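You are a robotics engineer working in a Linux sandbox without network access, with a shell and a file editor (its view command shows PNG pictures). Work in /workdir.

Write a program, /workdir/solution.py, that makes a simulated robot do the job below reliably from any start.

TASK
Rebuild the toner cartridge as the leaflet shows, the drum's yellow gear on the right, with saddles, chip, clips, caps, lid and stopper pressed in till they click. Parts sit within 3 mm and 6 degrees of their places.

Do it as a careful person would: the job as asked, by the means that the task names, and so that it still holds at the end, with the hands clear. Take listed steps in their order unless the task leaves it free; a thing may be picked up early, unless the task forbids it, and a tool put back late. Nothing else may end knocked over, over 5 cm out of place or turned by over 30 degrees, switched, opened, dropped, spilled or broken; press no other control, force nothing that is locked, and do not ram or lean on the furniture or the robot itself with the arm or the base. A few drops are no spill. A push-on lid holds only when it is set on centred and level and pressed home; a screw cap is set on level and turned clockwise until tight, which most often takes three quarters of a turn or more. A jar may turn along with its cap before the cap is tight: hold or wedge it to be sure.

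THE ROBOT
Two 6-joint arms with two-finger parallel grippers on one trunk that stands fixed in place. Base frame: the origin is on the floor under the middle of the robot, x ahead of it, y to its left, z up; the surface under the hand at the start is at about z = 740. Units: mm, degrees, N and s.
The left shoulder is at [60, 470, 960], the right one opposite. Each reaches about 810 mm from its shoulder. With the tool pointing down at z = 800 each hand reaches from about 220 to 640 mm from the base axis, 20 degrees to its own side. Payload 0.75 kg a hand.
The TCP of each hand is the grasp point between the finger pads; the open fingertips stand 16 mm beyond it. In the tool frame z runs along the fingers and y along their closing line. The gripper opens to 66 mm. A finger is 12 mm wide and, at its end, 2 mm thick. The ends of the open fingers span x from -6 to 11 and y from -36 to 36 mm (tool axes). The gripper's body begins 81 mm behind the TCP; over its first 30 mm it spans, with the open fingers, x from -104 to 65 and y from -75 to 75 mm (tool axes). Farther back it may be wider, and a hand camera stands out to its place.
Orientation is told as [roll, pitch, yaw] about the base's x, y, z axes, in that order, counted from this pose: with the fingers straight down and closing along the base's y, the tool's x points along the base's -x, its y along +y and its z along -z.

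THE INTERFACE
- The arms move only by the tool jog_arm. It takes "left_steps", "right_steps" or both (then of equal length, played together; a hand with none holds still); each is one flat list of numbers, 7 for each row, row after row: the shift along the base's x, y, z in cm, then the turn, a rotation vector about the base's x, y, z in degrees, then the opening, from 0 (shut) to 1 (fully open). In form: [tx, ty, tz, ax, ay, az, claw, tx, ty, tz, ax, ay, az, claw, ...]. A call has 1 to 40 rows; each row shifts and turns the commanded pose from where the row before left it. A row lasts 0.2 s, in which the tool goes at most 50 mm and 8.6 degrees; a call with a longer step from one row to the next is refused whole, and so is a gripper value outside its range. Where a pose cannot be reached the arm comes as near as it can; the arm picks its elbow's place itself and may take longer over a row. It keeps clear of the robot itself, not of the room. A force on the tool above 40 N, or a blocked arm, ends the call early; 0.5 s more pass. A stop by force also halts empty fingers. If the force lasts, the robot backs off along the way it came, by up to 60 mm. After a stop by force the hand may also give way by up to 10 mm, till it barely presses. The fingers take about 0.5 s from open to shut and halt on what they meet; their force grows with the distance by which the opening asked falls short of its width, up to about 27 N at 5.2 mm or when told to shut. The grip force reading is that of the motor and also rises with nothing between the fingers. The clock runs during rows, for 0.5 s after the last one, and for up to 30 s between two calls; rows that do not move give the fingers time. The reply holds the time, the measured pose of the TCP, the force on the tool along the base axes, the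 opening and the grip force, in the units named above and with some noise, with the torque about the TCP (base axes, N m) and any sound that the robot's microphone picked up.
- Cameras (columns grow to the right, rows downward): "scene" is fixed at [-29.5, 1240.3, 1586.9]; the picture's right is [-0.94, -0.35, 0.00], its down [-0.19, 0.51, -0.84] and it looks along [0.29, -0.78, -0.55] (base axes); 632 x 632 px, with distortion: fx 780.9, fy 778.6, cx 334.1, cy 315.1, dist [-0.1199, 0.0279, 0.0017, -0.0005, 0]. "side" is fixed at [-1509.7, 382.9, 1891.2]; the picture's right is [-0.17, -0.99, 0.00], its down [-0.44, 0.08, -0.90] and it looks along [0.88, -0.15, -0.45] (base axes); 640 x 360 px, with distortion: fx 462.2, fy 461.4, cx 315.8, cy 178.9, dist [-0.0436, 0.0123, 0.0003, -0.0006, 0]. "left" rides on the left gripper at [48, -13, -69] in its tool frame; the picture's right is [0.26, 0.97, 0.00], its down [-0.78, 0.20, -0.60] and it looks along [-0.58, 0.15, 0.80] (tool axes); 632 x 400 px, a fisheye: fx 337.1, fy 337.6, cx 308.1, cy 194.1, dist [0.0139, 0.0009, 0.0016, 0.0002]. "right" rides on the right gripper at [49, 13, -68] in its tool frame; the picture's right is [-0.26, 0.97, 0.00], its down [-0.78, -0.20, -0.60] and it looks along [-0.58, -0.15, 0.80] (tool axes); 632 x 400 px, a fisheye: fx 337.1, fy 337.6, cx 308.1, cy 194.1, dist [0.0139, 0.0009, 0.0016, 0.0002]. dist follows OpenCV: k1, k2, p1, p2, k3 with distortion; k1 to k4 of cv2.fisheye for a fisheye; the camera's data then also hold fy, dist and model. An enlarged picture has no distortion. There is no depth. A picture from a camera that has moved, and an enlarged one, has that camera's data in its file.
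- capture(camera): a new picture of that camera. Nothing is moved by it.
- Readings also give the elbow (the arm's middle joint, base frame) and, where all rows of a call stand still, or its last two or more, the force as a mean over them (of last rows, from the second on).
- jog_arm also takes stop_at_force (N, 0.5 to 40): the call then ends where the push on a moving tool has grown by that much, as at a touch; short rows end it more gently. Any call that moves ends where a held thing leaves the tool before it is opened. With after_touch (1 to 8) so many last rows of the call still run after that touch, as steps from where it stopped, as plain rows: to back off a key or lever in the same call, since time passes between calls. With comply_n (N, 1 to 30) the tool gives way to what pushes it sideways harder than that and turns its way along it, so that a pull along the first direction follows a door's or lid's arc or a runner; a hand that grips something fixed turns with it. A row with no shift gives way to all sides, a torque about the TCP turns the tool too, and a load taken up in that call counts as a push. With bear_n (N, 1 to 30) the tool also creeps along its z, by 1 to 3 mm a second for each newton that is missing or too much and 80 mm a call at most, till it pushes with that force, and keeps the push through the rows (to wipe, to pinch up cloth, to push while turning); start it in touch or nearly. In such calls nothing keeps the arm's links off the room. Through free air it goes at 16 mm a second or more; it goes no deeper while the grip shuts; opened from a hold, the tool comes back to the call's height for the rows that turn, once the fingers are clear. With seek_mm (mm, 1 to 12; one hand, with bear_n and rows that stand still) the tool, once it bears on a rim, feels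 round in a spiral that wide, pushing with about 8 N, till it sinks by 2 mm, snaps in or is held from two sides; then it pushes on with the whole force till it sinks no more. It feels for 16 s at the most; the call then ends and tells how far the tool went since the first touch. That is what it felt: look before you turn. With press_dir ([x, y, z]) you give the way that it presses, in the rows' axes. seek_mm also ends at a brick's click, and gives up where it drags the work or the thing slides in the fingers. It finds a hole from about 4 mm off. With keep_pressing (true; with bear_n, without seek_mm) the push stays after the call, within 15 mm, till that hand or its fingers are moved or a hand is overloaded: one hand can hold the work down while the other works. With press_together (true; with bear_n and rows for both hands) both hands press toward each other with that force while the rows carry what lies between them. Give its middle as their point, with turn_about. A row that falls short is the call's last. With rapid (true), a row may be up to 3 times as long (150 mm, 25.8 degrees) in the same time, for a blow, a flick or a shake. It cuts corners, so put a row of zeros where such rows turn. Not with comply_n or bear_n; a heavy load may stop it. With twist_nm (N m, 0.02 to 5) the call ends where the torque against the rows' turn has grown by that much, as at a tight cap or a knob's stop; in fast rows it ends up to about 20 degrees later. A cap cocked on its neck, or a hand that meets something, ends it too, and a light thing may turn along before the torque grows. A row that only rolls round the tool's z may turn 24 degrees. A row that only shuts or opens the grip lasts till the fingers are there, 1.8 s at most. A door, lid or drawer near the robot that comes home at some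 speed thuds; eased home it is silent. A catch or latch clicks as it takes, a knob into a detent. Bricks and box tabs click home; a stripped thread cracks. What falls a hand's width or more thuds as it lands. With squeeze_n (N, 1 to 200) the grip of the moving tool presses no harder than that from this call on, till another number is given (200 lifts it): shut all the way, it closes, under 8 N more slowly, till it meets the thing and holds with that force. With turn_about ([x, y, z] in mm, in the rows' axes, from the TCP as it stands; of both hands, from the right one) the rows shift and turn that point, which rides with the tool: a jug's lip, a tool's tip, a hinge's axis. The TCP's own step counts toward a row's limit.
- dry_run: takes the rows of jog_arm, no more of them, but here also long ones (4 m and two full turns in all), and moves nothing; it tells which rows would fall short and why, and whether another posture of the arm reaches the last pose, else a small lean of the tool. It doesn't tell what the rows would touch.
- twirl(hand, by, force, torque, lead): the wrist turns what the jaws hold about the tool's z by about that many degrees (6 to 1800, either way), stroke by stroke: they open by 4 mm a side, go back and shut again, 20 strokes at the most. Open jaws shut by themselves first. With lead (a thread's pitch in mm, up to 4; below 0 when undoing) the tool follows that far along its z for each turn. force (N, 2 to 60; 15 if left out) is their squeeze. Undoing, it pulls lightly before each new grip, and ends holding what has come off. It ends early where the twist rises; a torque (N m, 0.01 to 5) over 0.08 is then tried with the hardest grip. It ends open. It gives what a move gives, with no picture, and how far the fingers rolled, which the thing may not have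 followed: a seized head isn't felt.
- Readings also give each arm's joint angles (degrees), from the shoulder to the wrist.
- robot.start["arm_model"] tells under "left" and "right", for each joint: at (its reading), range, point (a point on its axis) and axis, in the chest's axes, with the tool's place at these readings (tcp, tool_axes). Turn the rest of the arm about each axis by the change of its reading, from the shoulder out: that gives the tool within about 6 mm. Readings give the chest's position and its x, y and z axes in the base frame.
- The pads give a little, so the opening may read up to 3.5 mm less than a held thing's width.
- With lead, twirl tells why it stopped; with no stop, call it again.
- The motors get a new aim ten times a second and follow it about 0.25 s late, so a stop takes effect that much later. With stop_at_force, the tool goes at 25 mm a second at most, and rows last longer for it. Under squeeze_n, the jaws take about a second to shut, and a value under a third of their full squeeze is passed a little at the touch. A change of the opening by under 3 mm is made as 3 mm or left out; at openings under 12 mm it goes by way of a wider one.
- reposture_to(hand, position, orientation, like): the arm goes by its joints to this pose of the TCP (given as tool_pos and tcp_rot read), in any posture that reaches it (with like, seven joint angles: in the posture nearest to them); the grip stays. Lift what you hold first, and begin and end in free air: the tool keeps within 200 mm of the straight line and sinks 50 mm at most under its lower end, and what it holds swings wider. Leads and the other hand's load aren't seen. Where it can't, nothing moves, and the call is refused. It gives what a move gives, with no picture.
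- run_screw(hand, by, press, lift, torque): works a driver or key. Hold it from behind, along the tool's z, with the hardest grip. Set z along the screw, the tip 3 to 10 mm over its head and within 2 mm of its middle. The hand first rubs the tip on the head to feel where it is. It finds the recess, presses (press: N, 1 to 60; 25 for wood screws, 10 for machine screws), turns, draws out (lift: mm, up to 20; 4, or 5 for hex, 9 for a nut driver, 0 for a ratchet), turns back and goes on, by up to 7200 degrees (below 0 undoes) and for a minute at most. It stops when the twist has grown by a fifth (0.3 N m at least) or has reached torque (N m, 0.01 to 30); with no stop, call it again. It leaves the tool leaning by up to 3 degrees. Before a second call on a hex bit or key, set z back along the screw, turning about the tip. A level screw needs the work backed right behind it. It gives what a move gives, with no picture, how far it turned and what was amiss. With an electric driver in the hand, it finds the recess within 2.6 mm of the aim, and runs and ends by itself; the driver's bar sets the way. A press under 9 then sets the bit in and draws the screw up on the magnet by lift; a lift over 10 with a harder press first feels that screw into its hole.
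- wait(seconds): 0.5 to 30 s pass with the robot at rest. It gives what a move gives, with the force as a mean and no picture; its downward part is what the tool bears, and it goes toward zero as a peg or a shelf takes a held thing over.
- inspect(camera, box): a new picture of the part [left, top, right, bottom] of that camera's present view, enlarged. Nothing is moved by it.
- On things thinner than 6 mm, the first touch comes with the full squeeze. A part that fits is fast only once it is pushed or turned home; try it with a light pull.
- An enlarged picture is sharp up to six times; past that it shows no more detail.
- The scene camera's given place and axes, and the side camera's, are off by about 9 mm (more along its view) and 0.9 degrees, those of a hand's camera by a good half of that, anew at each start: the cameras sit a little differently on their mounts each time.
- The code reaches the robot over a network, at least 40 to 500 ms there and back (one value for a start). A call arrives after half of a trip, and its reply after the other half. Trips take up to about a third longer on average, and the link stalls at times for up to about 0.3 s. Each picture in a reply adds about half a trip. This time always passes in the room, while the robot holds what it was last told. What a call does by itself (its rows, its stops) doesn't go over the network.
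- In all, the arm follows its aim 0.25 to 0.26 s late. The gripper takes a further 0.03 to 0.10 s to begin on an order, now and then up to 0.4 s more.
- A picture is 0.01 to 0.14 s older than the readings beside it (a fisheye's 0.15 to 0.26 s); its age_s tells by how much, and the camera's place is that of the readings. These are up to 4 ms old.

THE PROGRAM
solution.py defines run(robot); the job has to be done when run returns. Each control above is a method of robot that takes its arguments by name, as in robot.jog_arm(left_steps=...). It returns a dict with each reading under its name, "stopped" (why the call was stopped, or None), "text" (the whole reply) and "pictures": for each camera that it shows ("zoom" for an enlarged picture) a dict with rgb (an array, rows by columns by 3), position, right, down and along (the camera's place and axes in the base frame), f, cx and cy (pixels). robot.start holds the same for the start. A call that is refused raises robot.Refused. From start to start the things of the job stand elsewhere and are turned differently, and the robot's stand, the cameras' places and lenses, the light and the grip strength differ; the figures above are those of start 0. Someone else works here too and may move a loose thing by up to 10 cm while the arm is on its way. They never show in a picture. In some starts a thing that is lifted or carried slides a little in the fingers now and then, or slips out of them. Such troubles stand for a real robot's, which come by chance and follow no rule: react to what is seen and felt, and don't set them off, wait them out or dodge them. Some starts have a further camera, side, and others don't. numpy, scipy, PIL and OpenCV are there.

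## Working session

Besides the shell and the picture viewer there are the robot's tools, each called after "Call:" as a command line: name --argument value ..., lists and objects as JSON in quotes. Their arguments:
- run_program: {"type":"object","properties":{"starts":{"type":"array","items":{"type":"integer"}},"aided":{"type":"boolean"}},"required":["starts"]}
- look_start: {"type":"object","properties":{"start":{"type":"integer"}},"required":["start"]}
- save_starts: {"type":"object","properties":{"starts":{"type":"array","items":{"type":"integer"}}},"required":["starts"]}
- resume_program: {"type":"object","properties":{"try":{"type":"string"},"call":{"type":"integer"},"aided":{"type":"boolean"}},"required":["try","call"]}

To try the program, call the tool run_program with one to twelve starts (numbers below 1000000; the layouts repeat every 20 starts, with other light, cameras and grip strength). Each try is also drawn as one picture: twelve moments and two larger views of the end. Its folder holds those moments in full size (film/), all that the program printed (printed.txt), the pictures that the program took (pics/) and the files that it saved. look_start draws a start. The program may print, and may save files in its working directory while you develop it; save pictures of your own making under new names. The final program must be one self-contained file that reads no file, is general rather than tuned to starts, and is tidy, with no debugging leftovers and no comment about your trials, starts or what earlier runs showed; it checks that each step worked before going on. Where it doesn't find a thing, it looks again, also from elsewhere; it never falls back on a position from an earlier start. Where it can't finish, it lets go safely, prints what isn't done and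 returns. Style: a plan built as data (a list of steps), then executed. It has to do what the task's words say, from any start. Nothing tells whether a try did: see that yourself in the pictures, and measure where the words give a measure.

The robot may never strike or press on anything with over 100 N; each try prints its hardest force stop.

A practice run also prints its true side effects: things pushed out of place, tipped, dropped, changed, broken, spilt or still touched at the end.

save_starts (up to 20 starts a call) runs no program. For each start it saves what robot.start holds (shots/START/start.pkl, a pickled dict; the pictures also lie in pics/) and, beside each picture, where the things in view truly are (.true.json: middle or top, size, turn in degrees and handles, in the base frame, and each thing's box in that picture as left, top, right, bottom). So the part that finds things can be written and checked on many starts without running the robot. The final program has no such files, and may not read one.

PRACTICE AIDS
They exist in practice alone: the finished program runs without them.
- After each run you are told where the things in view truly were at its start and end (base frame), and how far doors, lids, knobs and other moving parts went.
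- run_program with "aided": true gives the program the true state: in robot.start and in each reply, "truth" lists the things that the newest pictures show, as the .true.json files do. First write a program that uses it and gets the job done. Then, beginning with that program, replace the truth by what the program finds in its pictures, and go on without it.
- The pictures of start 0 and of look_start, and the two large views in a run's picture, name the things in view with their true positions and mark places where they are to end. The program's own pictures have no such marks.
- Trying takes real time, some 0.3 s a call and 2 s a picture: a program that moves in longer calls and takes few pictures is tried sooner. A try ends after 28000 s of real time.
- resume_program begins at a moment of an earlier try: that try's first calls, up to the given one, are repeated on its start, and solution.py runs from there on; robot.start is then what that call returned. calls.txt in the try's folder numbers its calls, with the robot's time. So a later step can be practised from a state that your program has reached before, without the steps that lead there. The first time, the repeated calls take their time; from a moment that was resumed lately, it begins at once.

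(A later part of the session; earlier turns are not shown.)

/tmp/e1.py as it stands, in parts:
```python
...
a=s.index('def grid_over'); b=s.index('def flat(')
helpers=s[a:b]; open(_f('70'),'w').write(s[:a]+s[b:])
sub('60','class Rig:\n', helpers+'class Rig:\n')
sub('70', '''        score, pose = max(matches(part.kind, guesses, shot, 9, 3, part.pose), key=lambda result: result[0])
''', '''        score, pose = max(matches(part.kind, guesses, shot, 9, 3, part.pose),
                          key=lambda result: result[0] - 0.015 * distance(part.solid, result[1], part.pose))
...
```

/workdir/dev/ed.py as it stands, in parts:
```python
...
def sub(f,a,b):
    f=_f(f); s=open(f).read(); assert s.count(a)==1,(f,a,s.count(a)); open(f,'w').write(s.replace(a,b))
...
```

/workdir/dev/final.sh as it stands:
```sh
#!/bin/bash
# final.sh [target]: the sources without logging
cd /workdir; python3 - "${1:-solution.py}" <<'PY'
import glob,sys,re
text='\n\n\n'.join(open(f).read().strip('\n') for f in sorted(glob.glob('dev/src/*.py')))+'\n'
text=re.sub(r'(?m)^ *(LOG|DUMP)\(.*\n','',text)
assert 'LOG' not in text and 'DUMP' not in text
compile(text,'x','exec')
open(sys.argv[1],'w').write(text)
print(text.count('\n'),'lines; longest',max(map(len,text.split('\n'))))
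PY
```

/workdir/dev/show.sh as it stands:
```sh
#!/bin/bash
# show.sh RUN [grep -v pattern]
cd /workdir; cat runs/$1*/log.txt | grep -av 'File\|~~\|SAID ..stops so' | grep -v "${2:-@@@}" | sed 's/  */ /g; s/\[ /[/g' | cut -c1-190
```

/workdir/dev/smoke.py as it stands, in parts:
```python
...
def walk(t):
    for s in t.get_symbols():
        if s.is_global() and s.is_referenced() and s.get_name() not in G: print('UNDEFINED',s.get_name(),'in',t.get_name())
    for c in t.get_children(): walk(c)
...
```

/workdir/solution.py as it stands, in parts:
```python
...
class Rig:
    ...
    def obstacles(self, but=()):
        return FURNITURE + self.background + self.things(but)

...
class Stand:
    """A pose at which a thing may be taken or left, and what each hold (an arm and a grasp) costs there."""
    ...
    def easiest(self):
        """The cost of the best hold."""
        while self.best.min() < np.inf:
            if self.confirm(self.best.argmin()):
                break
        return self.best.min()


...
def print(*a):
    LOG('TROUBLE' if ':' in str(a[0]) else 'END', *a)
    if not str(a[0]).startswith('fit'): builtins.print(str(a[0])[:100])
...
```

```bash
cd /workdir; sed -n 1600,2085p dev/final.py
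```

```text
        (start, hold), (end, _) = chain[:2]
        (k, s, g), (_, t, _) = start.choice(hold), end.choice(hold)
        grasp = start.grasps.poses[s, g]
        pose = end.pose @ kind.same[t] @ inv(kind.same[s])
        return Transfer(self.arms[k], grasp, start.grasps.widths[g], start.pose, pose, len(chain) == 2)


# ---------------------------------------------------------------- taking, leaving and fitting

TIP = np.array([[3, 0, 14.0]])
STANDING = (4, 4, 0.7, 0.2, 0.2, 1)
# Where beside its seat, as the pictures have it, a part is tried in turn.
TRIES = [(0, 0), (0, 0), (1, 0), (-1, 0), (0, 1), (0, -1)]


class Hands(Planner):
    """The rig, able to move things."""
    under_way = None

    def room(self, part, tool, width):
        """How wide the fingers may open round a part there."""
        around = self.obstacles([part])
        plays = (play for play, margin in ((12, 3), (9, 2.5), (7, 2), (5, 1))
                 if not touches(fingers(shift(Z * margin) @ tool, width + play), around, margin))
        return min(FULL_GAP, width + next(plays, 3.5))

    def has_room(self, arm, tool):
        """Whether the hand, as it holds a part, can be there at a pinch."""
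        bodies = [b._replace(margin=b.margin / 2 - 0.5) for b in arm.bodies(arm.solve(tool), arm.gap + 1)]
        return arm.strain(tool) < np.inf and not touches(bodies, self.obstacles([arm.held]))

    def move(self, arm, goal, pace=8.0):
        arm.follow(arm.line(arm.tool, goal, pace))

    def close_in(self, arm, goal, way):
        """Go on along the way to the goal; returns how far short of it the fingertips stay."""
        def short():
            return (apply(goal, TIP) - apply(arm.tool, TIP))[0] @ way

        arm.advance(way * short())
        for _ in range(2):
            if 1 < short() < 6:
                arm.advance(way * min(short(), 3))
        return short()

    def doubt_around(self, part, within):
        """What lies so near a part will have to be looked at anew."""
        self.things()
        for other in self.parts:
            if other.pose is not None and touches([other.body], [part.body], within):
                other.sure = False

    def give_way(self, arm, part):
        """Something unforeseen has stopped the hand at a part: any neighbour may have been moved there."""
        arm.relax()
        self.doubt_around(part, 100)
        raise Trouble('the hand met something at the %s' % part.name)

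    def take(self, part, transfer):
        """Close the hand on a part, after a last look at it from just above."""
        arm, grasp, planned = transfer.arm, transfer.grasp, part.pose
        self.park(arm.twin)
        arm.opening, part.sure = self.room(part, planned @ grasp, transfer.width), False
        self.travel(arm, planned @ grasp @ shift(-Z * BACK))
        self.last_look(part, arm)
        goal = part.pose @ grasp
        arm.approach(goal @ shift(-Z * 20), goal[:3, 2], TIP, 0.9)
        if self.close_in(arm, goal, goal[:3, 2]) > 3:
            self.give_way(arm, part)
        self.close_on(arm, part, transfer.width)
        arm.held, arm.grasp = part, grasp @ shift((inv(goal) @ arm.tool)[:3, 3] * (1, 0, 1))

    def close_on(self, arm, part, width):
        arm.grip(0)
        if not max(width - 3.5, 0.5) < arm.gap < width + 2:
            self.release(arm, part, max(arm.gap, width))
            raise Trouble('the fingers missed the %s' % part.name)

    def release(self, arm, part, width):
        self.things()
        arm.held = None
        arm.grip(self.room(part, arm.tool, width))
        self.move(arm, arm.tool @ shift(-Z * 15), 4)
        self.move(arm, arm.tool @ shift(Z * (15 - BACK)))

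    def in_hand(self, arm, shots):
        """A model of the held part as the shots have it between the fingers, where it may have slid or turned."""
        def slid(pose, xs, zs, tilts):
            return [tool @ moved_about(inv(tool) @ pose, TIP[0], np.array([x, 0, z, 0, tilt, 0]))
                    for x, z, tilt in product(xs, zs, tilts)]

        part, tool = arm.held, arm.tool
        model = Model(part.solid, tool @ inv(arm.grasp), (2.5, 0.7, 1.5, 1.5, 4, 1.5), tool[:3, :3])
        if part.kind.long:
            pose, found = best_fit(model, slid(model.pose, [0], [0], (-2.5, 2.5)), shots, 3)
            if found < 0.7:
                pose, _ = best_fit(model, [pose, *slid(model.pose, [0], (-3, 0, 3), np.arange(-10, 11, 2.5))], shots, 3)
            pose, found = best_fit(model, [pose @ shift(X * x) for x in (-8, -4, 0, 4, 8)], shots, 3)
        else:
            pose, found = best_fit(model, [], shots, 3)
            if found < 0.7:
                pose, found = best_fit(model, [pose, *slid(model.pose, (-4, 0, 4), (-5, 0, 3), range(-60, 61, 15))], shots, 3)
        pinched = touches(fingers(tool, arm.gap), [Body(part.solid, pose)], 3)
        return model._replace(pose=pose) if found > 0.35 and pinched else model

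    def check_grasp(self, arm):
        self.things()
        part = arm.held
        shots = [self.shoot(arm, bounds(part.solid, part.pose, 8))] + (self.close_ups(arm, part) if part.kind.long else [])
        arm.grasp = inv(self.in_hand(arm, shots).pose) @ arm.tool

    def put_down(self, part, transfer):
        """Leave the held part on the table: as planned, or as it hangs if it is too far askew in the fingers."""
        arm, planned = transfer.arm, transfer.end @ transfer.grasp
        self.travel(arm, shift(Z * LIFT) @ planned)
        self.check_grasp(arm)
        goal = transfer.end @ arm.grasp
        part.sure = self.has_room(arm, goal)
        if not part.sure:
            hanging = part.solid.bottom(transfer.end) - part.solid.bottom(planned @ inv(arm.grasp))
            goal = shift(Z * max(hanging, 1)) @ planned
        arm.approach(shift(Z * 9) @ goal, -Z, TIP, 3)
        if self.close_in(arm, shift(-Z) @ goal, -Z) > 6.5 and transfer.end is not transfer.start:
            self.give_way(arm, part)
        self.release(arm, part, transfer.width)
        part.pose = shift(*(part.middle - apply(transfer.end, part.solid.middle))[:2], 0) @ transfer.end

    def shell_near(self, shot):
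        """The shell's pose in a shot that shows some of it, from about where it should be."""
        shell = Model(self.shell.solid, self.shell.pose, STANDING)
        turned = [spun(shell.pose, self.shell.middle, angle) for angle in (-1.5, 0, 1.5)]
        pose, found = best_fit(shell, slide(shell.solid, turned, shot, 10)[:2], [shot], 2.5)
        if found < 0.68:
            beside = shell.pose @ about(Z, 60) @ shift(X * 3) @ inv(about(Z, 60))
            pose, _ = best_fit(shell._replace(pose=pose), beside, [shot], 2.5)
        return pose

    def watch(self, part, eyes, model_of):
        """Look at a part at the shell from these arms, and fit the shell and a model of the part to their shots.
        A second camera is tied to the first by the shell or, where the first shows too little of that, by the part.
        Sets the shell's pose as the first camera has it; returns the part's pose and the share of its edges found."""
        def tied(shell):
            for shot in sum(groups[1:], []):
                shot.camera = shell @ inv(seen[1]) @ eyes[1].tool @ eyes[1].mount
            model = model_of(sum(groups, []) if part.kind.long else [group[-1] for group in groups])
            return fit_all([Model(self.shell.solid, shell, STANDING), model], sum(groups, []), 2, loose=True)

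        self.things()
        around = bounds(part.solid, part.pose, 14 if part.kind.long else 36)
        groups = [[self.shoot(eye, around), *self.close_ups(eye, part)] for eye in eyes]
        seen = [self.shell_near(group[0]) for group in groups]
        (pose, found), result = tied(seen[0])
        if len(eyes) > 1 and result[1] < 0.55:
            guesses = slide(part.solid, [part.pose], groups[1][0], 8, unit(part.middle - groups[1][0].eye))
            shown, _ = best_fit(Model(part.solid, part.pose, (5, 5, 5, 1, 1, 1)), guesses, groups[1], 3)
            other = tied(shift(apply(part.pose - shown, part.solid.middle)) @ seen[0])
            if min(other[0][1], other[1][1]) > 0.58:
                (pose, found), result = other
        if found < 0.4:
            raise Trouble('the shell is not where it was')
        self.shell.pose = pose
        return result

    def watch_held(self, arm, eyes):
        pose, found = self.watch(arm.held, eyes, partial(self.in_hand, arm))
        if found < 0.35:
            raise Trouble('the %s cannot be made out in the hand' % arm.held.name)
        arm.grasp = inv(pose) @ arm.tool

    def observer(self, arm, part):
        """Bring the other arm's camera to watch the part from another side, both ends of a long one.
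        Returns a list of that arm, empty if it finds no such view."""
        self.things()
        across = np.eye(3) - part.kind.long * np.outer(part.pose[:3, 0], part.pose[:3, 0])
        own = unit((part.middle - (arm.tool @ arm.mount)[:3, 3]) @ across)

        def alike(other, poses):
            return 2 * (unit((part.middle - (poses @ other.mount)[:, :3, 3]) @ across) @ own) ** 2

        if part.kind.long:
            ends = np.concatenate([grid_over(end, 18, 18) for end in apply(part.pose, part.ends)])
            other = self.face([arm.twin], ends, (260, 320), (15, 30, 45), [part, self.shell], alike, 1)
        else:
            skin = apply(part.pose, thinned(part.solid.skin, 24))
            other = self.face([arm.twin], skin, (170, 230, 290), (15, 30, 45, 58), [part], alike, 0.8)
        return [other] if other else []

    def insert(self, part, transfer):
        """Bring the held part to its seat, press it home if it is one that clicks, and let go."""
        arm, entry, drop = transfer.arm, part.entry, part.drop
        seat = shift(-Z * drop) @ inv(self.place) @ transfer.end
        sunk = (1.5, 1.5, min(entry - 2.5, 0.6 * entry)) if part.push else (np.inf, np.inf, (entry + drop) / 2)
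        self.shell.sure = False

        def above(height, aside=(0, 0)):
            return self.shell.pose @ shift(*aside, height) @ seat @ arm.grasp

        def miss():
            return apply(inv(self.shell.pose) @ arm.tool @ inv(arm.grasp), part.ends) - apply(seat, part.ends)

        def check_room():
            if not self.has_room(arm, above(1 if part.push else drop + 4)):
                raise Trouble('the %s sits askew in the fingers' % part.name)

        self.travel(arm, above(LIFT + drop))
        try:
            self.watch_held(arm, [arm])
        except Trouble:
            self.watch_held(arm, [arm] + self.observer(arm, part))
        check_room()
        self.move(arm, above(entry + 11), 6)
        eyes = [arm] + self.observer(arm, part)
        for aside in TRIES:
            self.watch_held(arm, eyes)
            check_room()
            arm.approach(above(entry + 3.5, aside), -Z, apply(inv(arm.grasp), part.ends), 0.8 if part.kind.long else 0.6)
            lead = arm.aim - arm.angles
            arm.advance(-Z * (miss()[:, 2].mean() - (entry - 3 if part.push else drop - 0.5)))
            if part.push:
                self.press(arm, part, lead, lambda: miss()[:, 2].max() > 0.75 * entry)
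            elif miss()[:, 2].mean() > drop + 1:
                arm.advance(-Z * min(miss()[:, 2].mean() - drop, 4))
            arm.relax()
            if part.push and self.latched(part):
                self.shell.pose = self.shell.pose @ shift(*miss().mean(0)[:2], 0)
                break
            self.watch_held(arm, eyes)
            if (np.abs(miss()) < sunk).all():
                break
            self.move(arm, shift(Z * (entry + 11 - miss()[:, 2].min())) @ arm.tool, 4)
        else:
            raise Trouble('the %s does not go into its place' % part.name)
        self.release(arm, part, transfer.width)
        if not part.push and not self.seated(part, eyes) and not self.seated(part, self.onlookers(part)):
            raise Trouble('the %s has not sunk into its seat' % part.name)
        self.mark(part, True)

    def onlookers(self, part):
        """Bring both cameras to where they see a part in the shell from above; a list of the arms that got there."""
        self.withdraw()
        arm = self.find_shell()
        return [arm] + self.observer(arm, part)

    def seated(self, part, eyes):
        """Whether a part that was only laid in has sunk into its seat at both ends."""
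        seat, middle = part.seat, apply(part.seat, part.solid.middle)

        def lying(shots):
            model = Model(part.solid, self.shell.pose @ seat, (2, 2, 2, 3, 3, 3))
            raised = [self.shell.pose @ moved_about(seat, middle, np.r_[0, 0, (a + b) / 2, 0, np.degrees((a - b) / 250), 0])
                      for a, b in product((0, part.entry / 2, part.entry), repeat=2) if a or b]
            return model._replace(pose=best_fit(model, raised, shots, 3)[0])

        part.pose = self.shell.pose @ seat
        part.pose, found = self.watch(part, eyes, lying)
        miss = apply(inv(self.shell.pose) @ part.pose, part.ends) - apply(seat, part.ends)
        part.sure = found > 0.5
        return part.sure and np.abs(miss[:, :2]).max() < 3 and miss[:, 2].max() < 3

    def mark(self, part, fitted):
        """A part that is fitted counts as a piece of the shell."""
        part.fitted = fitted
        self.shell.solid = Solid(SHAPES['shell'] + [p._replace(a=apply(other.seat, p.a), b=apply(other.seat, p.b))
                                                    for other in self.parts if other.fitted for p in other.solid.pieces], 1.5)

    def press(self, arm, part, lead, blocked=lambda: False):
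        """Push a part straight down, ever harder till it clicks, unless it is blocked above its guide."""
        contact = arm.tool
        for force in range(4, part.push + 1, 4):
            felt = np.linalg.norm(arm.reply[arm.hand + '_contact_force'])
            if self.latched(part) or felt > 31 or force > 8 and blocked():
                break
            self.things()
            level = shift(Z * (arm.tool - contact)[2, 3]) @ contact
            arm.command([arm.solve(level) + lead + arm.yielding(part.middle, -Z * force)] * 3)

    def push_home(self, part):
        """Press on a part that stands in its place with the shut fingertips of the hand that reaches it best."""
        def tool(hold, height):
            return self.shell.pose @ part.seat @ part.button @ shift(Z * height) @ hold @ shift(-3, 0, -16)

        holds = [(arm, lean, yaw @ turn(np.r_[lean, 0]) @ DOWN) for arm in self.arms for yaw in about(Z, 90)
                 for lean in np.array([(0, 0), (10, 0), (-10, 0), (0, 10), (0, -10), (20, 0), (-20, 0)])]
        for arm, _, hold in sorted(holds, key=lambda h: h[0].strain(tool(h[2], 0)) + np.abs(h[1]).sum() / 20):
            if (arm.strain(tool(hold, 0)) < np.inf and not cramped(arm, tool(hold, -25), 0)
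                    and not touches(arm.bodies(arm.solve(tool(hold, 7)), 0), self.obstacles(), 1)):
                self.park(arm.twin)
                arm.opening, part.pose = 0, self.shell.pose @ part.seat
                self.travel(arm, tool(hold, LIFT))
                self.shell.pose = self.shell_near(self.shoot(arm, bounds(part.solid, part.pose, 36)))
                arm.approach(tool(hold, 10), -Z, TIP, 0.8)
                lead = arm.aim - arm.angles
                arm.advance(-Z * 9)
                self.press(arm, part, lead)
                self.move(arm, tool(hold, LIFT), 6)
                return

    def secure(self, part):
        """Press this part and then its neighbours till all have clicked."""
        clicking = [other for other in self.parts if other.fitted and other.push]
        nearest = sorted(clicking, key=lambda other: np.linalg.norm(other.seat - part.seat))[:3]
        for other in nearest:
            self.push_home(other)
            if self.latched():
                return
        self.mark(nearest[0], False)
        raise Trouble('the %s does not click home' % nearest[0].name)

    def convey(self, part, transfer):
        """Lift a thing and leave it in its seat or on the table."""
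        self.under_way = part, transfer
        self.take(part, transfer)
        self.move(transfer.arm, shift(Z * LIFT) @ transfer.arm.tool, 6)
        self.check_grasp(transfer.arm)
        (self.insert if transfer.final else self.put_down)(part, transfer)
        self.under_way = None

    def drag(self, part, transfer):
        """Slide a thing over the table."""
        self.under_way = part, transfer
        self.take(part, transfer)
        self.move(transfer.arm, transfer.end @ transfer.grasp, 6)
        self.release(transfer.arm, part, transfer.width)
        self.under_way = None

    def rake(self, part, ways):
        """Push a part over the table with the shut fingertips, the first of these ways that is free; whether that was done."""
        around, others = self.obstacles([part]), self.things([part]) + self.background
        for way, length, lean, yaw, arm in product(ways, (70, 40), (20, 30, 40, 0), TWICE, self.arms):
            behind = part.middle - way * (20 + ((part.middle - apply(part.pose, part.solid.corners)) @ way).max())
            hold = turn(np.cross(Z, way) * lean) @ turn(Z * heading(way)) @ yaw @ DOWN @ shift(-3, 0, -16)
            start = shift(*behind[:2], TABLE + 2 + lean / 12) @ hold
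            stroke = np.array([shift(way * far + Z * high) @ start
                               for far, high in ((0, LIFT), (0, 0), (length + 12, 0), (length, LIFT))])
            if (all(self.free(part, shift(way * far) @ part.pose, others, margin) for far, margin in ((length, 10), (20, 0)))
                    and arm.strain(stroke).max() < np.inf and self.clear(arm, list(arm.solve(stroke)), 1, around, 0)
                    and not touches(fingers(start, 0), [part.body], 2)):
                self.park(arm.twin)
                self.doubt_around(part, 15)
                arm.opening = 0
                self.travel(arm, stroke[3])
                self.move(arm, stroke[0])
                arm.approach(shift(Z * 12) @ start, -Z, TIP, 3)
                self.close_in(arm, start, -Z)
                arm.follow(arm.line(start, stroke[2], 4), trust=0)
                self.move(arm, stroke[3])
                part.pose = shift(way * length) @ part.pose
                return True
        return False

    def forward(self, part, direct):
        """Bring a part one move nearer to its seat. A long flat one that is hard to get at is first drawn toward the robot,
        and any that the fingers cannot take where it lies is pushed into the open."""
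        if part.kind.long and not part.kind.rolls and Stand(self.arms, part.kind, part.pose, self.obstacles([part])).easiest() > 4:
            if self.rake(part, [-np.sign(part.pose[0, 1]) * part.pose[:3, 1]]):
                return
        if transfer := self.next_transfer(part, direct):
            self.convey(part, transfer)
            return
        ways = about(Z, 30)[:, :3, 0]
        if not self.rake(part, ways[np.argsort(-clearance(part.middle + 55 * ways, self.things([part])))]):
            part.pose, part.sure = None, False
            raise Trouble('no grasp takes the %s from where it lies to its place' % part.name)

    def bring_shell(self, place, kind, means):
        """Take the shell to a place by these means, if a hand can."""
        shell, around = self.shell, self.obstacles([self.shell])
        start, end = (Stand(self.arms, kind, pose, around + [Body(shell.solid, pose)]) for pose in (shell.pose, place))
        start.shun(shell.failed)
        _, chain = cheapest_chain(start, [], end, True)
        if chain:
            means(shell, self.transfer_of(kind, chain)._replace(final=False))
            self.find_shell()

    def position_shell(self):
        """Have the shell at its workplace, after clearing its way."""
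        self.place = self.workplace()
        if self.place is not self.shell.pose:
            for part in self.parts * 2:
                if not part.fitted and touches([part.body], self.track(self.place), 10):
                    self.forward(part, direct=False)
                    self.catch_up()
            stopover = self.stopover(self.place)
            self.bring_shell(stopover, self.shell.kind, self.drag)
            if stopover is not self.place:
                self.bring_shell(self.place, HANGING_SHELL, self.convey)
            self.place = self.shell.pose

    def install(self, part):
        """Bring a part into its seat, by way of the table if it has to be taken anew, and see that all stays there."""
        for _ in range(8):
            self.catch_up()
            missing = [other for other in self.parts[:self.parts.index(part) + 1] if not other.fitted]
            if not self.latched():
                self.secure(part)
            elif missing:
                self.position_shell()
                self.forward(missing[0], direct=True)
            else:
                return
        raise Trouble('the %s does not come to lie as it should' % part.name)

    def recover(self):
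        """After trouble: put back what is still held, and draw the hands up from the table."""
        part, transfer = self.under_way or (None, None)
        if part and part.push and self.latched(part):
            self.mark(part, True)
        for arm in self.arms:
            arm.grip(arm.opening)
            standing = arm.held is self.shell and (arm.tool @ inv(arm.grasp))[2, 3] < TABLE + 5
            if arm.held and (arm.gap < 0.5 or part.fitted or standing):
                self.release(arm, part, transfer.width)
                part.pose = part.pose if part.fitted else self.settled(part.kind, part.pose)
            if apply(arm.tool, TIP)[0, 2] < TABLE + 110:
                self.move(arm, shift(Z * LIFT) @ arm.tool if arm.held else arm.tool @ shift(-Z * BACK), 6)
        if part:
            if transfer.arm.held:
                self.put_down(part, transfer._replace(end=transfer.start))
                part.sure = False
            part.failed.append(transfer)
        self.under_way, self.shell.sure = None, False

    def withdraw(self):
        for arm in self.arms:
            self.park(arm)


# ---------------------------------------------------------------- the job

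Step = namedtuple('Step', 'name action tries')


def leaflet():
    """The parts in the leaflet's order, each with its seat in the shell."""
    return [
        Part('chip', (-69.85, -69.05, 4), entry=9, push=24),
        Part('white saddle', (-108, -27.95, 4), entry=5, push=28),
        Part('blue saddle', (108, -27.95, 4), entry=5, push=28),
        Part('charge roller', (0, -27.95, 16.5), entry=8.5),
        Part('developer roller', (0, 4.15, 27), entry=20),
        Part('drum', (0, -16.9, 32), entry=20, drop=5),
        Part('auger', (0, 39.2, 16), entry=19, drop=11),
        Part('lid', (0, 38.7, 27), entry=5, push=36),
        Part('wiper', (0, -48.5, 29.8), entry=11.2),
        Part('stopper', (85, 38.7, 30), entry=6, push=32),
        Part('cap', (-127.5, -8.35, 40.2), entry=7, push=24, button=(0, 8, 12)),
        Part('cap', (127.5, -8.35, 40.2), entry=7, push=24, button=(0, 8, 12)),
        Part('clip', (-112, -48.5, 31.8), entry=9, push=28),
        Part('clip', (112, -48.5, 31.8), entry=9, push=28),
        Part('cover', (0, -8.35, 45.8), entry=7.6),
    ]


def plan_for(hands):
    return [Step('calibrate the arms on the shell', hands.calibrate, 3),
            Step('look the table over', hands.survey, 3),
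            *[Step('fit the ' + part.name, partial(hands.install, part), 12) for part in hands.parts],
            Step('draw the hands back', hands.withdraw, 3)]


def succeeds(step, hands):
    """Try a step till it works, recovering after each trouble."""
    for attempt in range(step.tries):
        try:
            if attempt:
                hands.recover()
            step.action()
            return True
        except (Trouble, hands.robot.Refused, np.linalg.LinAlgError) as trouble:
            print('%s: %s' % (step.name, trouble))
    return False


def execute(plan, hands):
    for k, step in enumerate(plan):
        if not succeeds(step, hands):
            succeeds(Step('let go', hands.recover, 3), hands)
            succeeds(plan[-1], hands)
            print('Not done: %s.' % ', '.join(rest.name for rest in plan[k:]))
            return
    print('The cartridge is rebuilt.')


def run(robot):
    hands = Hands(robot, leaflet())
    execute(plan_for(hands), hands)
```

```bash
cd /workdir; ls runs | tail -30; cat dev/sh.sh; cat dev/tr.sh; sed -n 321,327p dev/final.py; awk 'length>130 {print FILENAME": "FNR}' dev/src/*.py
```

```text
053_start113
053_start114
053_start115
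053_start116
053_start120
053_start121
053_start122
053_start128
053_start143
054_start124
054_start125
054_start126
054_start127
054_start129
054_start131
054_start132
054_start133
054_start134
054_start135
055_start135
056_start136
056_start137
056_start139
056_start140
056_start141
056_start142
056_start148
056_start150
056_start158
056_start163
#!/bin/bash
# sh.sh RUN LO HI
cd /workdir; dev/show.sh $1 'matches\|fits\|solved\|calib\|workplace' | awk -F'[][]' -v a=$2 -v b=$3 '$2>=a && $2<=b' | cut -c1-${W:-150}
#!/bin/bash
for d in /workdir/runs/$1*; do echo "${d##*_start} $(grep -a 'TROUBLE\|CRASH\|pushed home' $d/log.txt | sed 's/TROUBLE //; s/fit the //; s/  */ /g' | cut -c1-${W:-80} | uniq -f1 | tr '\n' '|')"; done
    return [((x, y, z), Y, width) for x in (0, -reach / 3, reach / 3, -2 * reach / 3, 2 * reach / 3, -reach, reach)]


def roller(name, width, reach, ends_alike=True):
    same = np.concatenate([about(X, 10) @ end for end in (TWICE if ends_alike else ONCE)])
    return Kind(name, [Z], same, along(reach, 0, 0, width), rolls=True)

dev/src/70_senses.py: 166
dev/src/75_planner.py: 186
dev/src/80_hands.py: 100
dev/src/80_hands.py: 188
dev/src/80_hands.py: 283
dev/src/80_hands.py: 365
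```

```bash
cd /workdir; W=170 dev/sh.sh 056_start141 350 410; echo ------; W=170 dev/sh.sh 056_start150 385 435; echo -----; W=170 dev/sh.sh 056_start142 845 900
```

```text
[351] plan blue saddle 4.2 L(306,157,up0)45°w14=1.7 L(378,-105,up2)45°w14=2.5
[354] last look blue saddle 1.3 [-0.38 0.16 0.73 -0.03 0.08 0.25]
[354] take blue saddle left 26 [-0.27 0.13 0.75 -0.03 0.08 0.25]
[357] approach 3 0.82
[358] close in 0.29 [-0.38 0.05 0.32]
[359] gripped 12.9 14 [-0.06 0.27 0.22 -0.01 0.08 -0.18]
[361] in hand blue saddle 0.94 [1.76 0.14 0.85 -0.57 1.1 -0.61] 12.9 True
[366] shell [-0.64 -0.17 0.36 -0.09 -0.07 -0.03]
[366] in hand blue saddle 0.73 [1.07 -0.18 0.78 0.82 12.32 -0.55] 12.5 True
[366] joint 0.7 0.75 [-0.58 0.11 0.75 -0.14 -0.07 -0.15]
[368] observer True [1.3]
[371] shell [0.1 0.08 -0.1 0.04 -0. 0.05] [-0.33 1.71 -0.74 0.18 0.13 0.2 ]
[371] in hand blue saddle 0.89 [0.77 0.03 1.47 0. -11.64 0.64] 12.5 True
[371] joint 0.73 0.91 [0.14 0.16 -0.01 0.05 -0. 0.01]
[373] approach 2 0.32
[374] down (0, 0) [0.42 -0.2 3.4 0.42 -0.2 3.4 ]
[375] press 4 [-0.01 0.41 -2.62] [-3.8 5.8 5.6] 12.5
[376] press 8 [0.29 0.52 -3.22] [-4.5 6.8 11.2] 12.5
[377] press 12 [0.69 0.54 -4.06] [-1.2 3.2 13.7] 12.5
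[378] press 16 [0.59 0.77 -4.33] [-3. 5.1 17.7] 12.5
[379] press 20 [0.51 1.39 -4.36] [-4. 6.9 21.5] 12.5
[380] press 24 [0.47 1.47 -4.44] [-3. 5.6 23.6] 12.5
[381] press 28 [0.52 1.54 -4.68] [-0.8 2. 27.6] 12.9
[381] pressed False [-1.12 0.22 -1.25 -1.12 0.22 -1.25]
[385] shell [0.22 -0.81 -0.1 0.04 0.03 0.09] [0.26 0.4 -0.53 0.14 0.1 0.26]
[385] in hand blue saddle 0.93 [2.02 -0.09 -0.7 0.5 9.89 0.52] 12.9 True
[385] joint 0.76 0.92 [0.25 -0.73 0. 0.08 0.03 0.06]
[385] rests [-1.08 0.04 1.01 -1.08 0.04 1.01]
[391] find shell 0.67 [-0.16 0.37 0.61 -0.09 0.05 0.02]
[400] approach 5 0.47
[402] press 4 [-1.06 -0.87 -2.94] [-3.7 -5.2 3.4] 0.0
[403] press 8 [-1.07 -0.77 -3.24] [-1.3 -2.9 10.4] 0.0
[404] SAID ['heard: snap']
[404] press 12 [-0.65 -0.58 -4.33] [-3.3 -4.7 14.5] 0.0
[404] pushed home blue saddle True [1.82 1.44 6.04]
[405] STATE 5
[405] STEP 5 fit the charge roller
[405] plan charge roller 0.05 L(387,295,up2)0°w12=0.0 L(378,3,up2)0°w12=0.1
[409] last look charge roller 1.36 [0.09 -0.37 -0.01 0.01 0. -0.11]
[409] take charge roller left 24 [0.08 -0.37 -0.01 0.01 0. -0.11]
------
[390] recognise white saddle 1.31 0.47 [315.15 210.59 746. ] [1. -0. 0.] -37
[390] background {-210: 670, -180: 670, -150: 670, -120: 670, -90: 670, -60: 670, -30: 670, 0: 670, 30: 670, 60: 690, 110: 690, 140: 690, 170: 690}
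[390] plan white saddle 5.57 L(312,203,up0)52°w14=2.6 L(377,138,up2)38°w14=3.0
[393] last look white saddle 0.83 [0.16 -0.43 0.55 0.07 0.01 -0.16]
[393] take white saddle left 26 [0.22 -0.47 0.57 0.07 0.01 -0.16]
[394] approach 1 0.03
[395] close in -0.31 [-1.25 0.77 -0.82]
[396] gripped 13.2 14 [-1.41 0.78 -1.05 -0.04 0.14 0.03]
[398] in hand white saddle 0.97 [0.39 0.08 -0.55 1.07 0.45 -0.27] 13.2 True
[403] shell [1.04 -0.03 -0.59 0.16 -0.1 0.01]
[403] in hand white saddle 0.92 [0.25 -0.06 -0.45 0.25 -0.01 0.17] 13.2 True
[403] joint 0.73 0.87 [1.11 -0.2 -0.65 0.34 -0.17 0.04]
[404] observer False 
[406] shell [-0.03 0.11 -0.28 0.12 -0.07 0.03]
[406] in hand white saddle 0.93 [-0.01 0.02 -0.02 0.03 0.12 0.13] 13.2 True
[406] joint 0.69 0.9 [0.07 -0.08 0. 0.08 -0.04 0.1 ]
[407] approach 1 0.48
[408] down (0, 0) [0.39 0.54 3.18 0.39 0.54 3.18]
[409] press 4 [-0.09 0.19 -1.92] [-4.4 4.9 7.9] 13.2
[410] press 8 [0.34 -0.11 -2.16] [-5.6 5.4 13.6] 13.2
[411] SAID ['heard: snap']
[411] press 12 [1.09 -0.82 -3.02] [-1.7 -0.3 18.5] 13.0
[411] pressed True [1.26 1.63 0.16 1.26 1.63 0.16]
[412] SAID ['heard: pop']
[414] shell [0.06 -1.27 -0.29 0.04 -0.01 -0.53]
[414] in hand white saddle 0.97 [-0.14 0.04 0.18 -0.02 0.1 0.01] 13.2 True
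[414] joint 0.69 0.91 [0.18 -1.45 0.02 -0.06 0.01 -0.47]
[414] rests [0.26 0.26 -0.13 0.26 0.26 -0.13]
[421] find shell 0.74 [-2.11 -3.07 0.11 0.32 0.02 -0.6 ]
[425] approach 1 0.55
[427] press 4 [-2.03 2.54 -4.33] [-2.1 1.5 2. ] 0.0
[428] press 8 [-1.75 2.53 -7.02] [-3.7 4. 10.8] 0.0
[429] SAID ['heard: snap']
[429] press 12 [-1.84 2.86 -8.22] [-2.1 4.1 16.4] 0.0
[429] pushed home white saddle True [2.02 -1.08 6.65]
[430] STATE 4
[430] STEP 4 fit the blue saddle
[430] plan blue saddle 5.19 L(493,223,up2)0°w14=0.0 L(317,210,up2)0°w14=0.2 L(317,210,up2)38°w14=0.9 L(374,-81,up2)37°w14=2.5
[432] last look blue saddle 1.37 [-0.5 -0.39 0.73 0. 0.01 -0.08]
[432] take blue saddle left 26 [-0.5 -0.39 0.73 0. 0.01 -0.08]
[433] approach 1 0.56
[434] close in -1.0 [0.77 1.94 -1. ]
[435] gripped 13.2 14 [0.84 2.06 -1.39 0.06 -0.11 0.36]
-----
[851] find shell 0.67 [-0.9 -0.31 0.11 -0.1 0.42 -0.01]
[851] STATE 16
[851] STEP 16 fit the cover
[851] plan cover 0.37 R(667,-414,up2)15°w48=0.2 R(399,-90,up2)15°w48=0.2
[856] last look cover 1.37 [0.26 0.59 0.59 -0.05 0.11 0.01]
[856] take cover right 60 [0.3 0.61 0.59 -0.05 0.11 0.01]
[860] approach 4 0.9
[861] close in 0.57 [-0.93 0.08 0.38]
[862] gripped 47.2 48 [1.09 0.65 0.59 -0.04 -0.11 0.22]
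[863] SAID ['stopped in row 18 (right hand): the held thing left the tool; the commanded pose is now the measured one']
[863] TROUBLE fit the cover: the right arm was stopped: stopped in row 18 (right hand): the held thing left the tool; the commanded pose is now the measured one
[869] STEP 16 fit the cover
[872] find shell 0.61 [0.92 0.81 0.08 0.08 0.23 0.09]
[874] recognise cover 1.37 1.37 [672.53 -423.62 744.8 ] [0. 0. 1.] 31
[874] background {-290: 710, -260: 710, -230: 710, -200: 710, -170: 710, -140: 710, -110: 710, -80: 710, -50: 710, -20: 710, 10: 710, 40: 710, 70: 710, 100: 710}
[874] plan cover 0.64 R(672,-423,up2)8°w48=0.3 R(400,-89,up2)8°w48=0.3
[876] last look cover 1.4 [-0.42 0.18 0.86 -0.05 0.06 -0.16]
[876] take cover right 60 [-0.45 0.29 0.91 -0.05 0.06 -0.16]
[879] approach 3 1.03
[881] close in -0.36 [-0.69 0.19 -0.42]
[882] gripped 47.2 48 [-0.28 0.47 -0.23 0.01 0.01 0. ]
[885] in hand cover 0.92 [0.47 0.05 -0.52 -0.39 -0.08 0.08] 47.2 True
[890] shell [-0.1 0.55 -0.08 -0.04 0.04 -0.15]
[890] in hand cover 0.89 [-0.71 0.11 2.95 0.24 -3.76 0.11] 47.2 True
[890] joint 0.55 0.89 [-0.26 0.46 -0.1 -0.08 0.06 -0.02]
[893] observer True 0.78 [0.81]
[898] shell [0.33 -1.11 -0.26 0.01 0.04 -0.16] [-0.88 -0.37 0.61 -0.01 0.08 -0.06]
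[898] in hand cover 0.84 [0.24 0.11 0.24 0.52 0.01 0.18] 47.2 True
[898] joint 0.61 0.93 [0.21 -1.34 -0.15 -0.05 0.17 -0.1 ]
[900] approach 2 0.87
```

```bash
cd /workdir; awk 'length>130 {print FILENAME": "FNR": "$0}' dev/src/*.py; head -5 dev/src/10_geometry.py; cat dev/ed.py; cat dev/mk.sh
```

```text
dev/src/70_senses.py: 166:         LOG('  solved', [a.offset for a in self.arms], np.linalg.norm(misfits(self.shell.pose, errors)[:, :3], axis=1).max(), np.sqrt((misfits(self.shell.pose, errors) ** 2).mean(0)))
dev/src/75_planner.py: 186:         LOG('plan', kind.name, cost, ' '.join('%s(%d,%d,up%d)%d°w%d=%.1f' % ('LR'[s.choice(h)[0]], *s.pose[:2, 3], np.abs(s.pose[2, :3]).argmax(), round(np.degrees(np.arccos(min(1, -(s.pose @ s.grasps.poses[s.choice(h)[1:]])[2, 2])))), s.grasps.widths[s.choice(h)[2]], s.best[h]) for s, h in chain))
dev/src/80_hands.py: 100:         LOG('    in hand', part.name, found, step_between(inv(tool) @ model.pose @ shift(part.solid.middle), inv(tool) @ pose @ shift(part.solid.middle)), arm.gap, pinched)
dev/src/80_hands.py: 188:         LOG('    observer', other is not None, other and self.share_seen(other, other.tool, 66, ends, [part, self.shell]) if part.kind.long else '', alike(other, other.tool[None]) if other else '')
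dev/src/80_hands.py: 283:             LOG('    press', force, (apply(arm.tool, TIP) - apply(contact, TIP))[0], np.array(arm.reply[arm.hand + '_contact_force']), arm.gap)
dev/src/80_hands.py: 365:         if part.kind.long and not part.kind.rolls and Stand(self.arms, part.kind, part.pose, self.obstacles([part])).easiest() > 4:
import re
from collections import namedtuple
from functools import cache, cached_property, partial
from itertools import product

import glob
def _f(f): return glob.glob('/workdir/dev/src/'+f+'*')[0]
def sub(f,a,b):
    f=_f(f); s=open(f).read(); assert s.count(a)==1,(f,a,s.count(a)); open(f,'w').write(s.replace(a,b))
def redef(f,name,text):
    """replace the def/class called name (with its body) by text"""
    import re
    f=_f(f); L=open(f).read().split('\n'); idx=[i for i,l in enumerate(L) if re.match(r'\s*(def|class) '+name+r'\b',l)]; assert len(idx)==1,(name,idx)
    i=idx[0]; ind=len(L[i])-len(L[i].lstrip()); j=i+1
    while j<len(L) and (not L[j].strip() or len(L[j])-len(L[j].lstrip())>ind): j+=1
    while not L[j-1].strip(): j-=1
    new=text.strip('\n').split('\n') if text.strip() else []
    open(f,'w').write('\n'.join(L[:i]+new+L[j+(0 if new else 1):]))
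#!/bin/bash
# mk.sh LAST [run step]: dev build that ends after step LAST, resumed from the state saved in that run before that step
cd /workdir; python3 - "$@" <<'PY'
import sys,glob,zlib,base64,re
a=sys.argv[1:]; blob=b''
if len(a)>1:
    d=glob.glob('runs/%s*'%a[1])[0]; c=int(re.search(r'\[(\d+)\] STATE %s\n'%a[2],open(d+'/log.txt').read()).group(1)); print('resume',d,'call',c)
    blob=base64.b85encode(zlib.compress(open(d+'/state%04d.pkl'%c,'rb').read()))
open('dev/blob.py','w').write('LAST = %s\nMID = %s\nBLOB = %r\n'%(a[0],len(a)>3,blob))
PY
dev/build.sh dev/devlog.py dev/blob.py ${MAIN:-dev/t8.py}
```

```bash
cd /workdir; python3 - <<'PY'
exec(open('/workdir/dev/ed.py').read())
sub('10','import re\nfrom collections','''"""Rebuild a toner cartridge with two arms and their hand cameras.

The arms are calibrated on the shell, and the parts are found by fitting solid models of them to pictures. Each part
is then taken (set down and taken anew if it has to be turned over), guided into its seat by sight, pressed till it
clicks and checked. The plan is the list of steps at the end of this file.
"""
import re
from collections''')
sub('80','''        if part.kind.long and not part.kind.rolls and Stand(self.arms, part.kind, part.pose, self.obstacles([part])).easiest() > 4:
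''','''        long_and_flat = part.kind.long and not part.kind.rolls
        if long_and_flat and Stand(self.arms, part.kind, part.pose, self.obstacles([part])).easiest() > 4:
''')
PY
sed -n 360,376p dev/src/80_hands.py; dev/final.sh; python3 - <<'PY'
import ast,sys
src=open('/workdir/solution.py').read(); t=ast.parse(src)
# unused locals / unused definitions
for f in ast.walk(t):
    if isinstance(f,ast.FunctionDef):
        st={n.id for n in ast.walk(f) if isinstance(n,ast.Name) and isinstance(n.ctx,ast.Store)}|{a.arg for a in f.args.args}
        ld={n.id for n in ast.walk(f) if isinstance(n,ast.Name) and isinstance(n.ctx,ast.Load)}
        u=st-ld-{'_','self'}
        if u: print('unused in',f.name,u)
names={n.id for n in ast.walk(t) if isinstance(n,ast.Name) and isinstance(n.ctx,ast.Load)}|{n.attr for n in ast.walk(t) if isinstance(n,ast.Attribute) and isinstance(n.ctx,ast.Load)}
for f in ast.walk(t):
    if isinstance(f,(ast.FunctionDef,ast.ClassDef)) and f.name not in names: print('unused def',f.name)
for n in t.body:
    if isinstance(n,ast.Assign):
        for x in ast.walk(n):
            if isinstance(x,ast.Name) and isinstance(x.ctx,ast.Store) and x.id not in names: print('unused const',x.id)
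for n in ast.walk(t):
    if isinstance(n,ast.Attribute) and isinstance(n.ctx,ast.Store) and n.attr not in names: print('unused attr',n.attr)
PY
grep -n 'open(\|print(\|truth\|start [0-9]\|trial' solution.py
```

```text
        return False

    def forward(self, part, direct):
        """Bring a part one move nearer to its seat. A long flat one that is hard to get at is first drawn toward the robot,
        and any that the fingers cannot take where it lies is pushed into the open."""
        long_and_flat = part.kind.long and not part.kind.rolls
        if long_and_flat and Stand(self.arms, part.kind, part.pose, self.obstacles([part])).easiest() > 4:
            if self.rake(part, [-np.sign(part.pose[0, 1]) * part.pose[:3, 1]]):
                return
        if transfer := self.next_transfer(part, direct):
            self.convey(part, transfer)
            return
        ways = about(Z, 30)[:, :3, 0]
        if not self.rake(part, ways[np.argsort(-clearance(part.middle + 55 * ways, self.things([part])))]):
            part.pose, part.sure = None, False
            raise Trouble('no grasp takes the %s from where it lies to its place' % part.name)

2092 lines; longest 130
unused in outline {'eye'}
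unused def run
unused def __init__
unused def __init__
unused def __init__
unused def __init__
unused def __init__
unused def __init__
unused def __init__
unused def __init__
unused const _
unused const _
2076:            print('%s: %s' % (step.name, trouble))
2085:            print('Not done: %s.' % ', '.join(rest.name for rest in plan[k:]))
2087:    print('The cartridge is rebuilt.')
```

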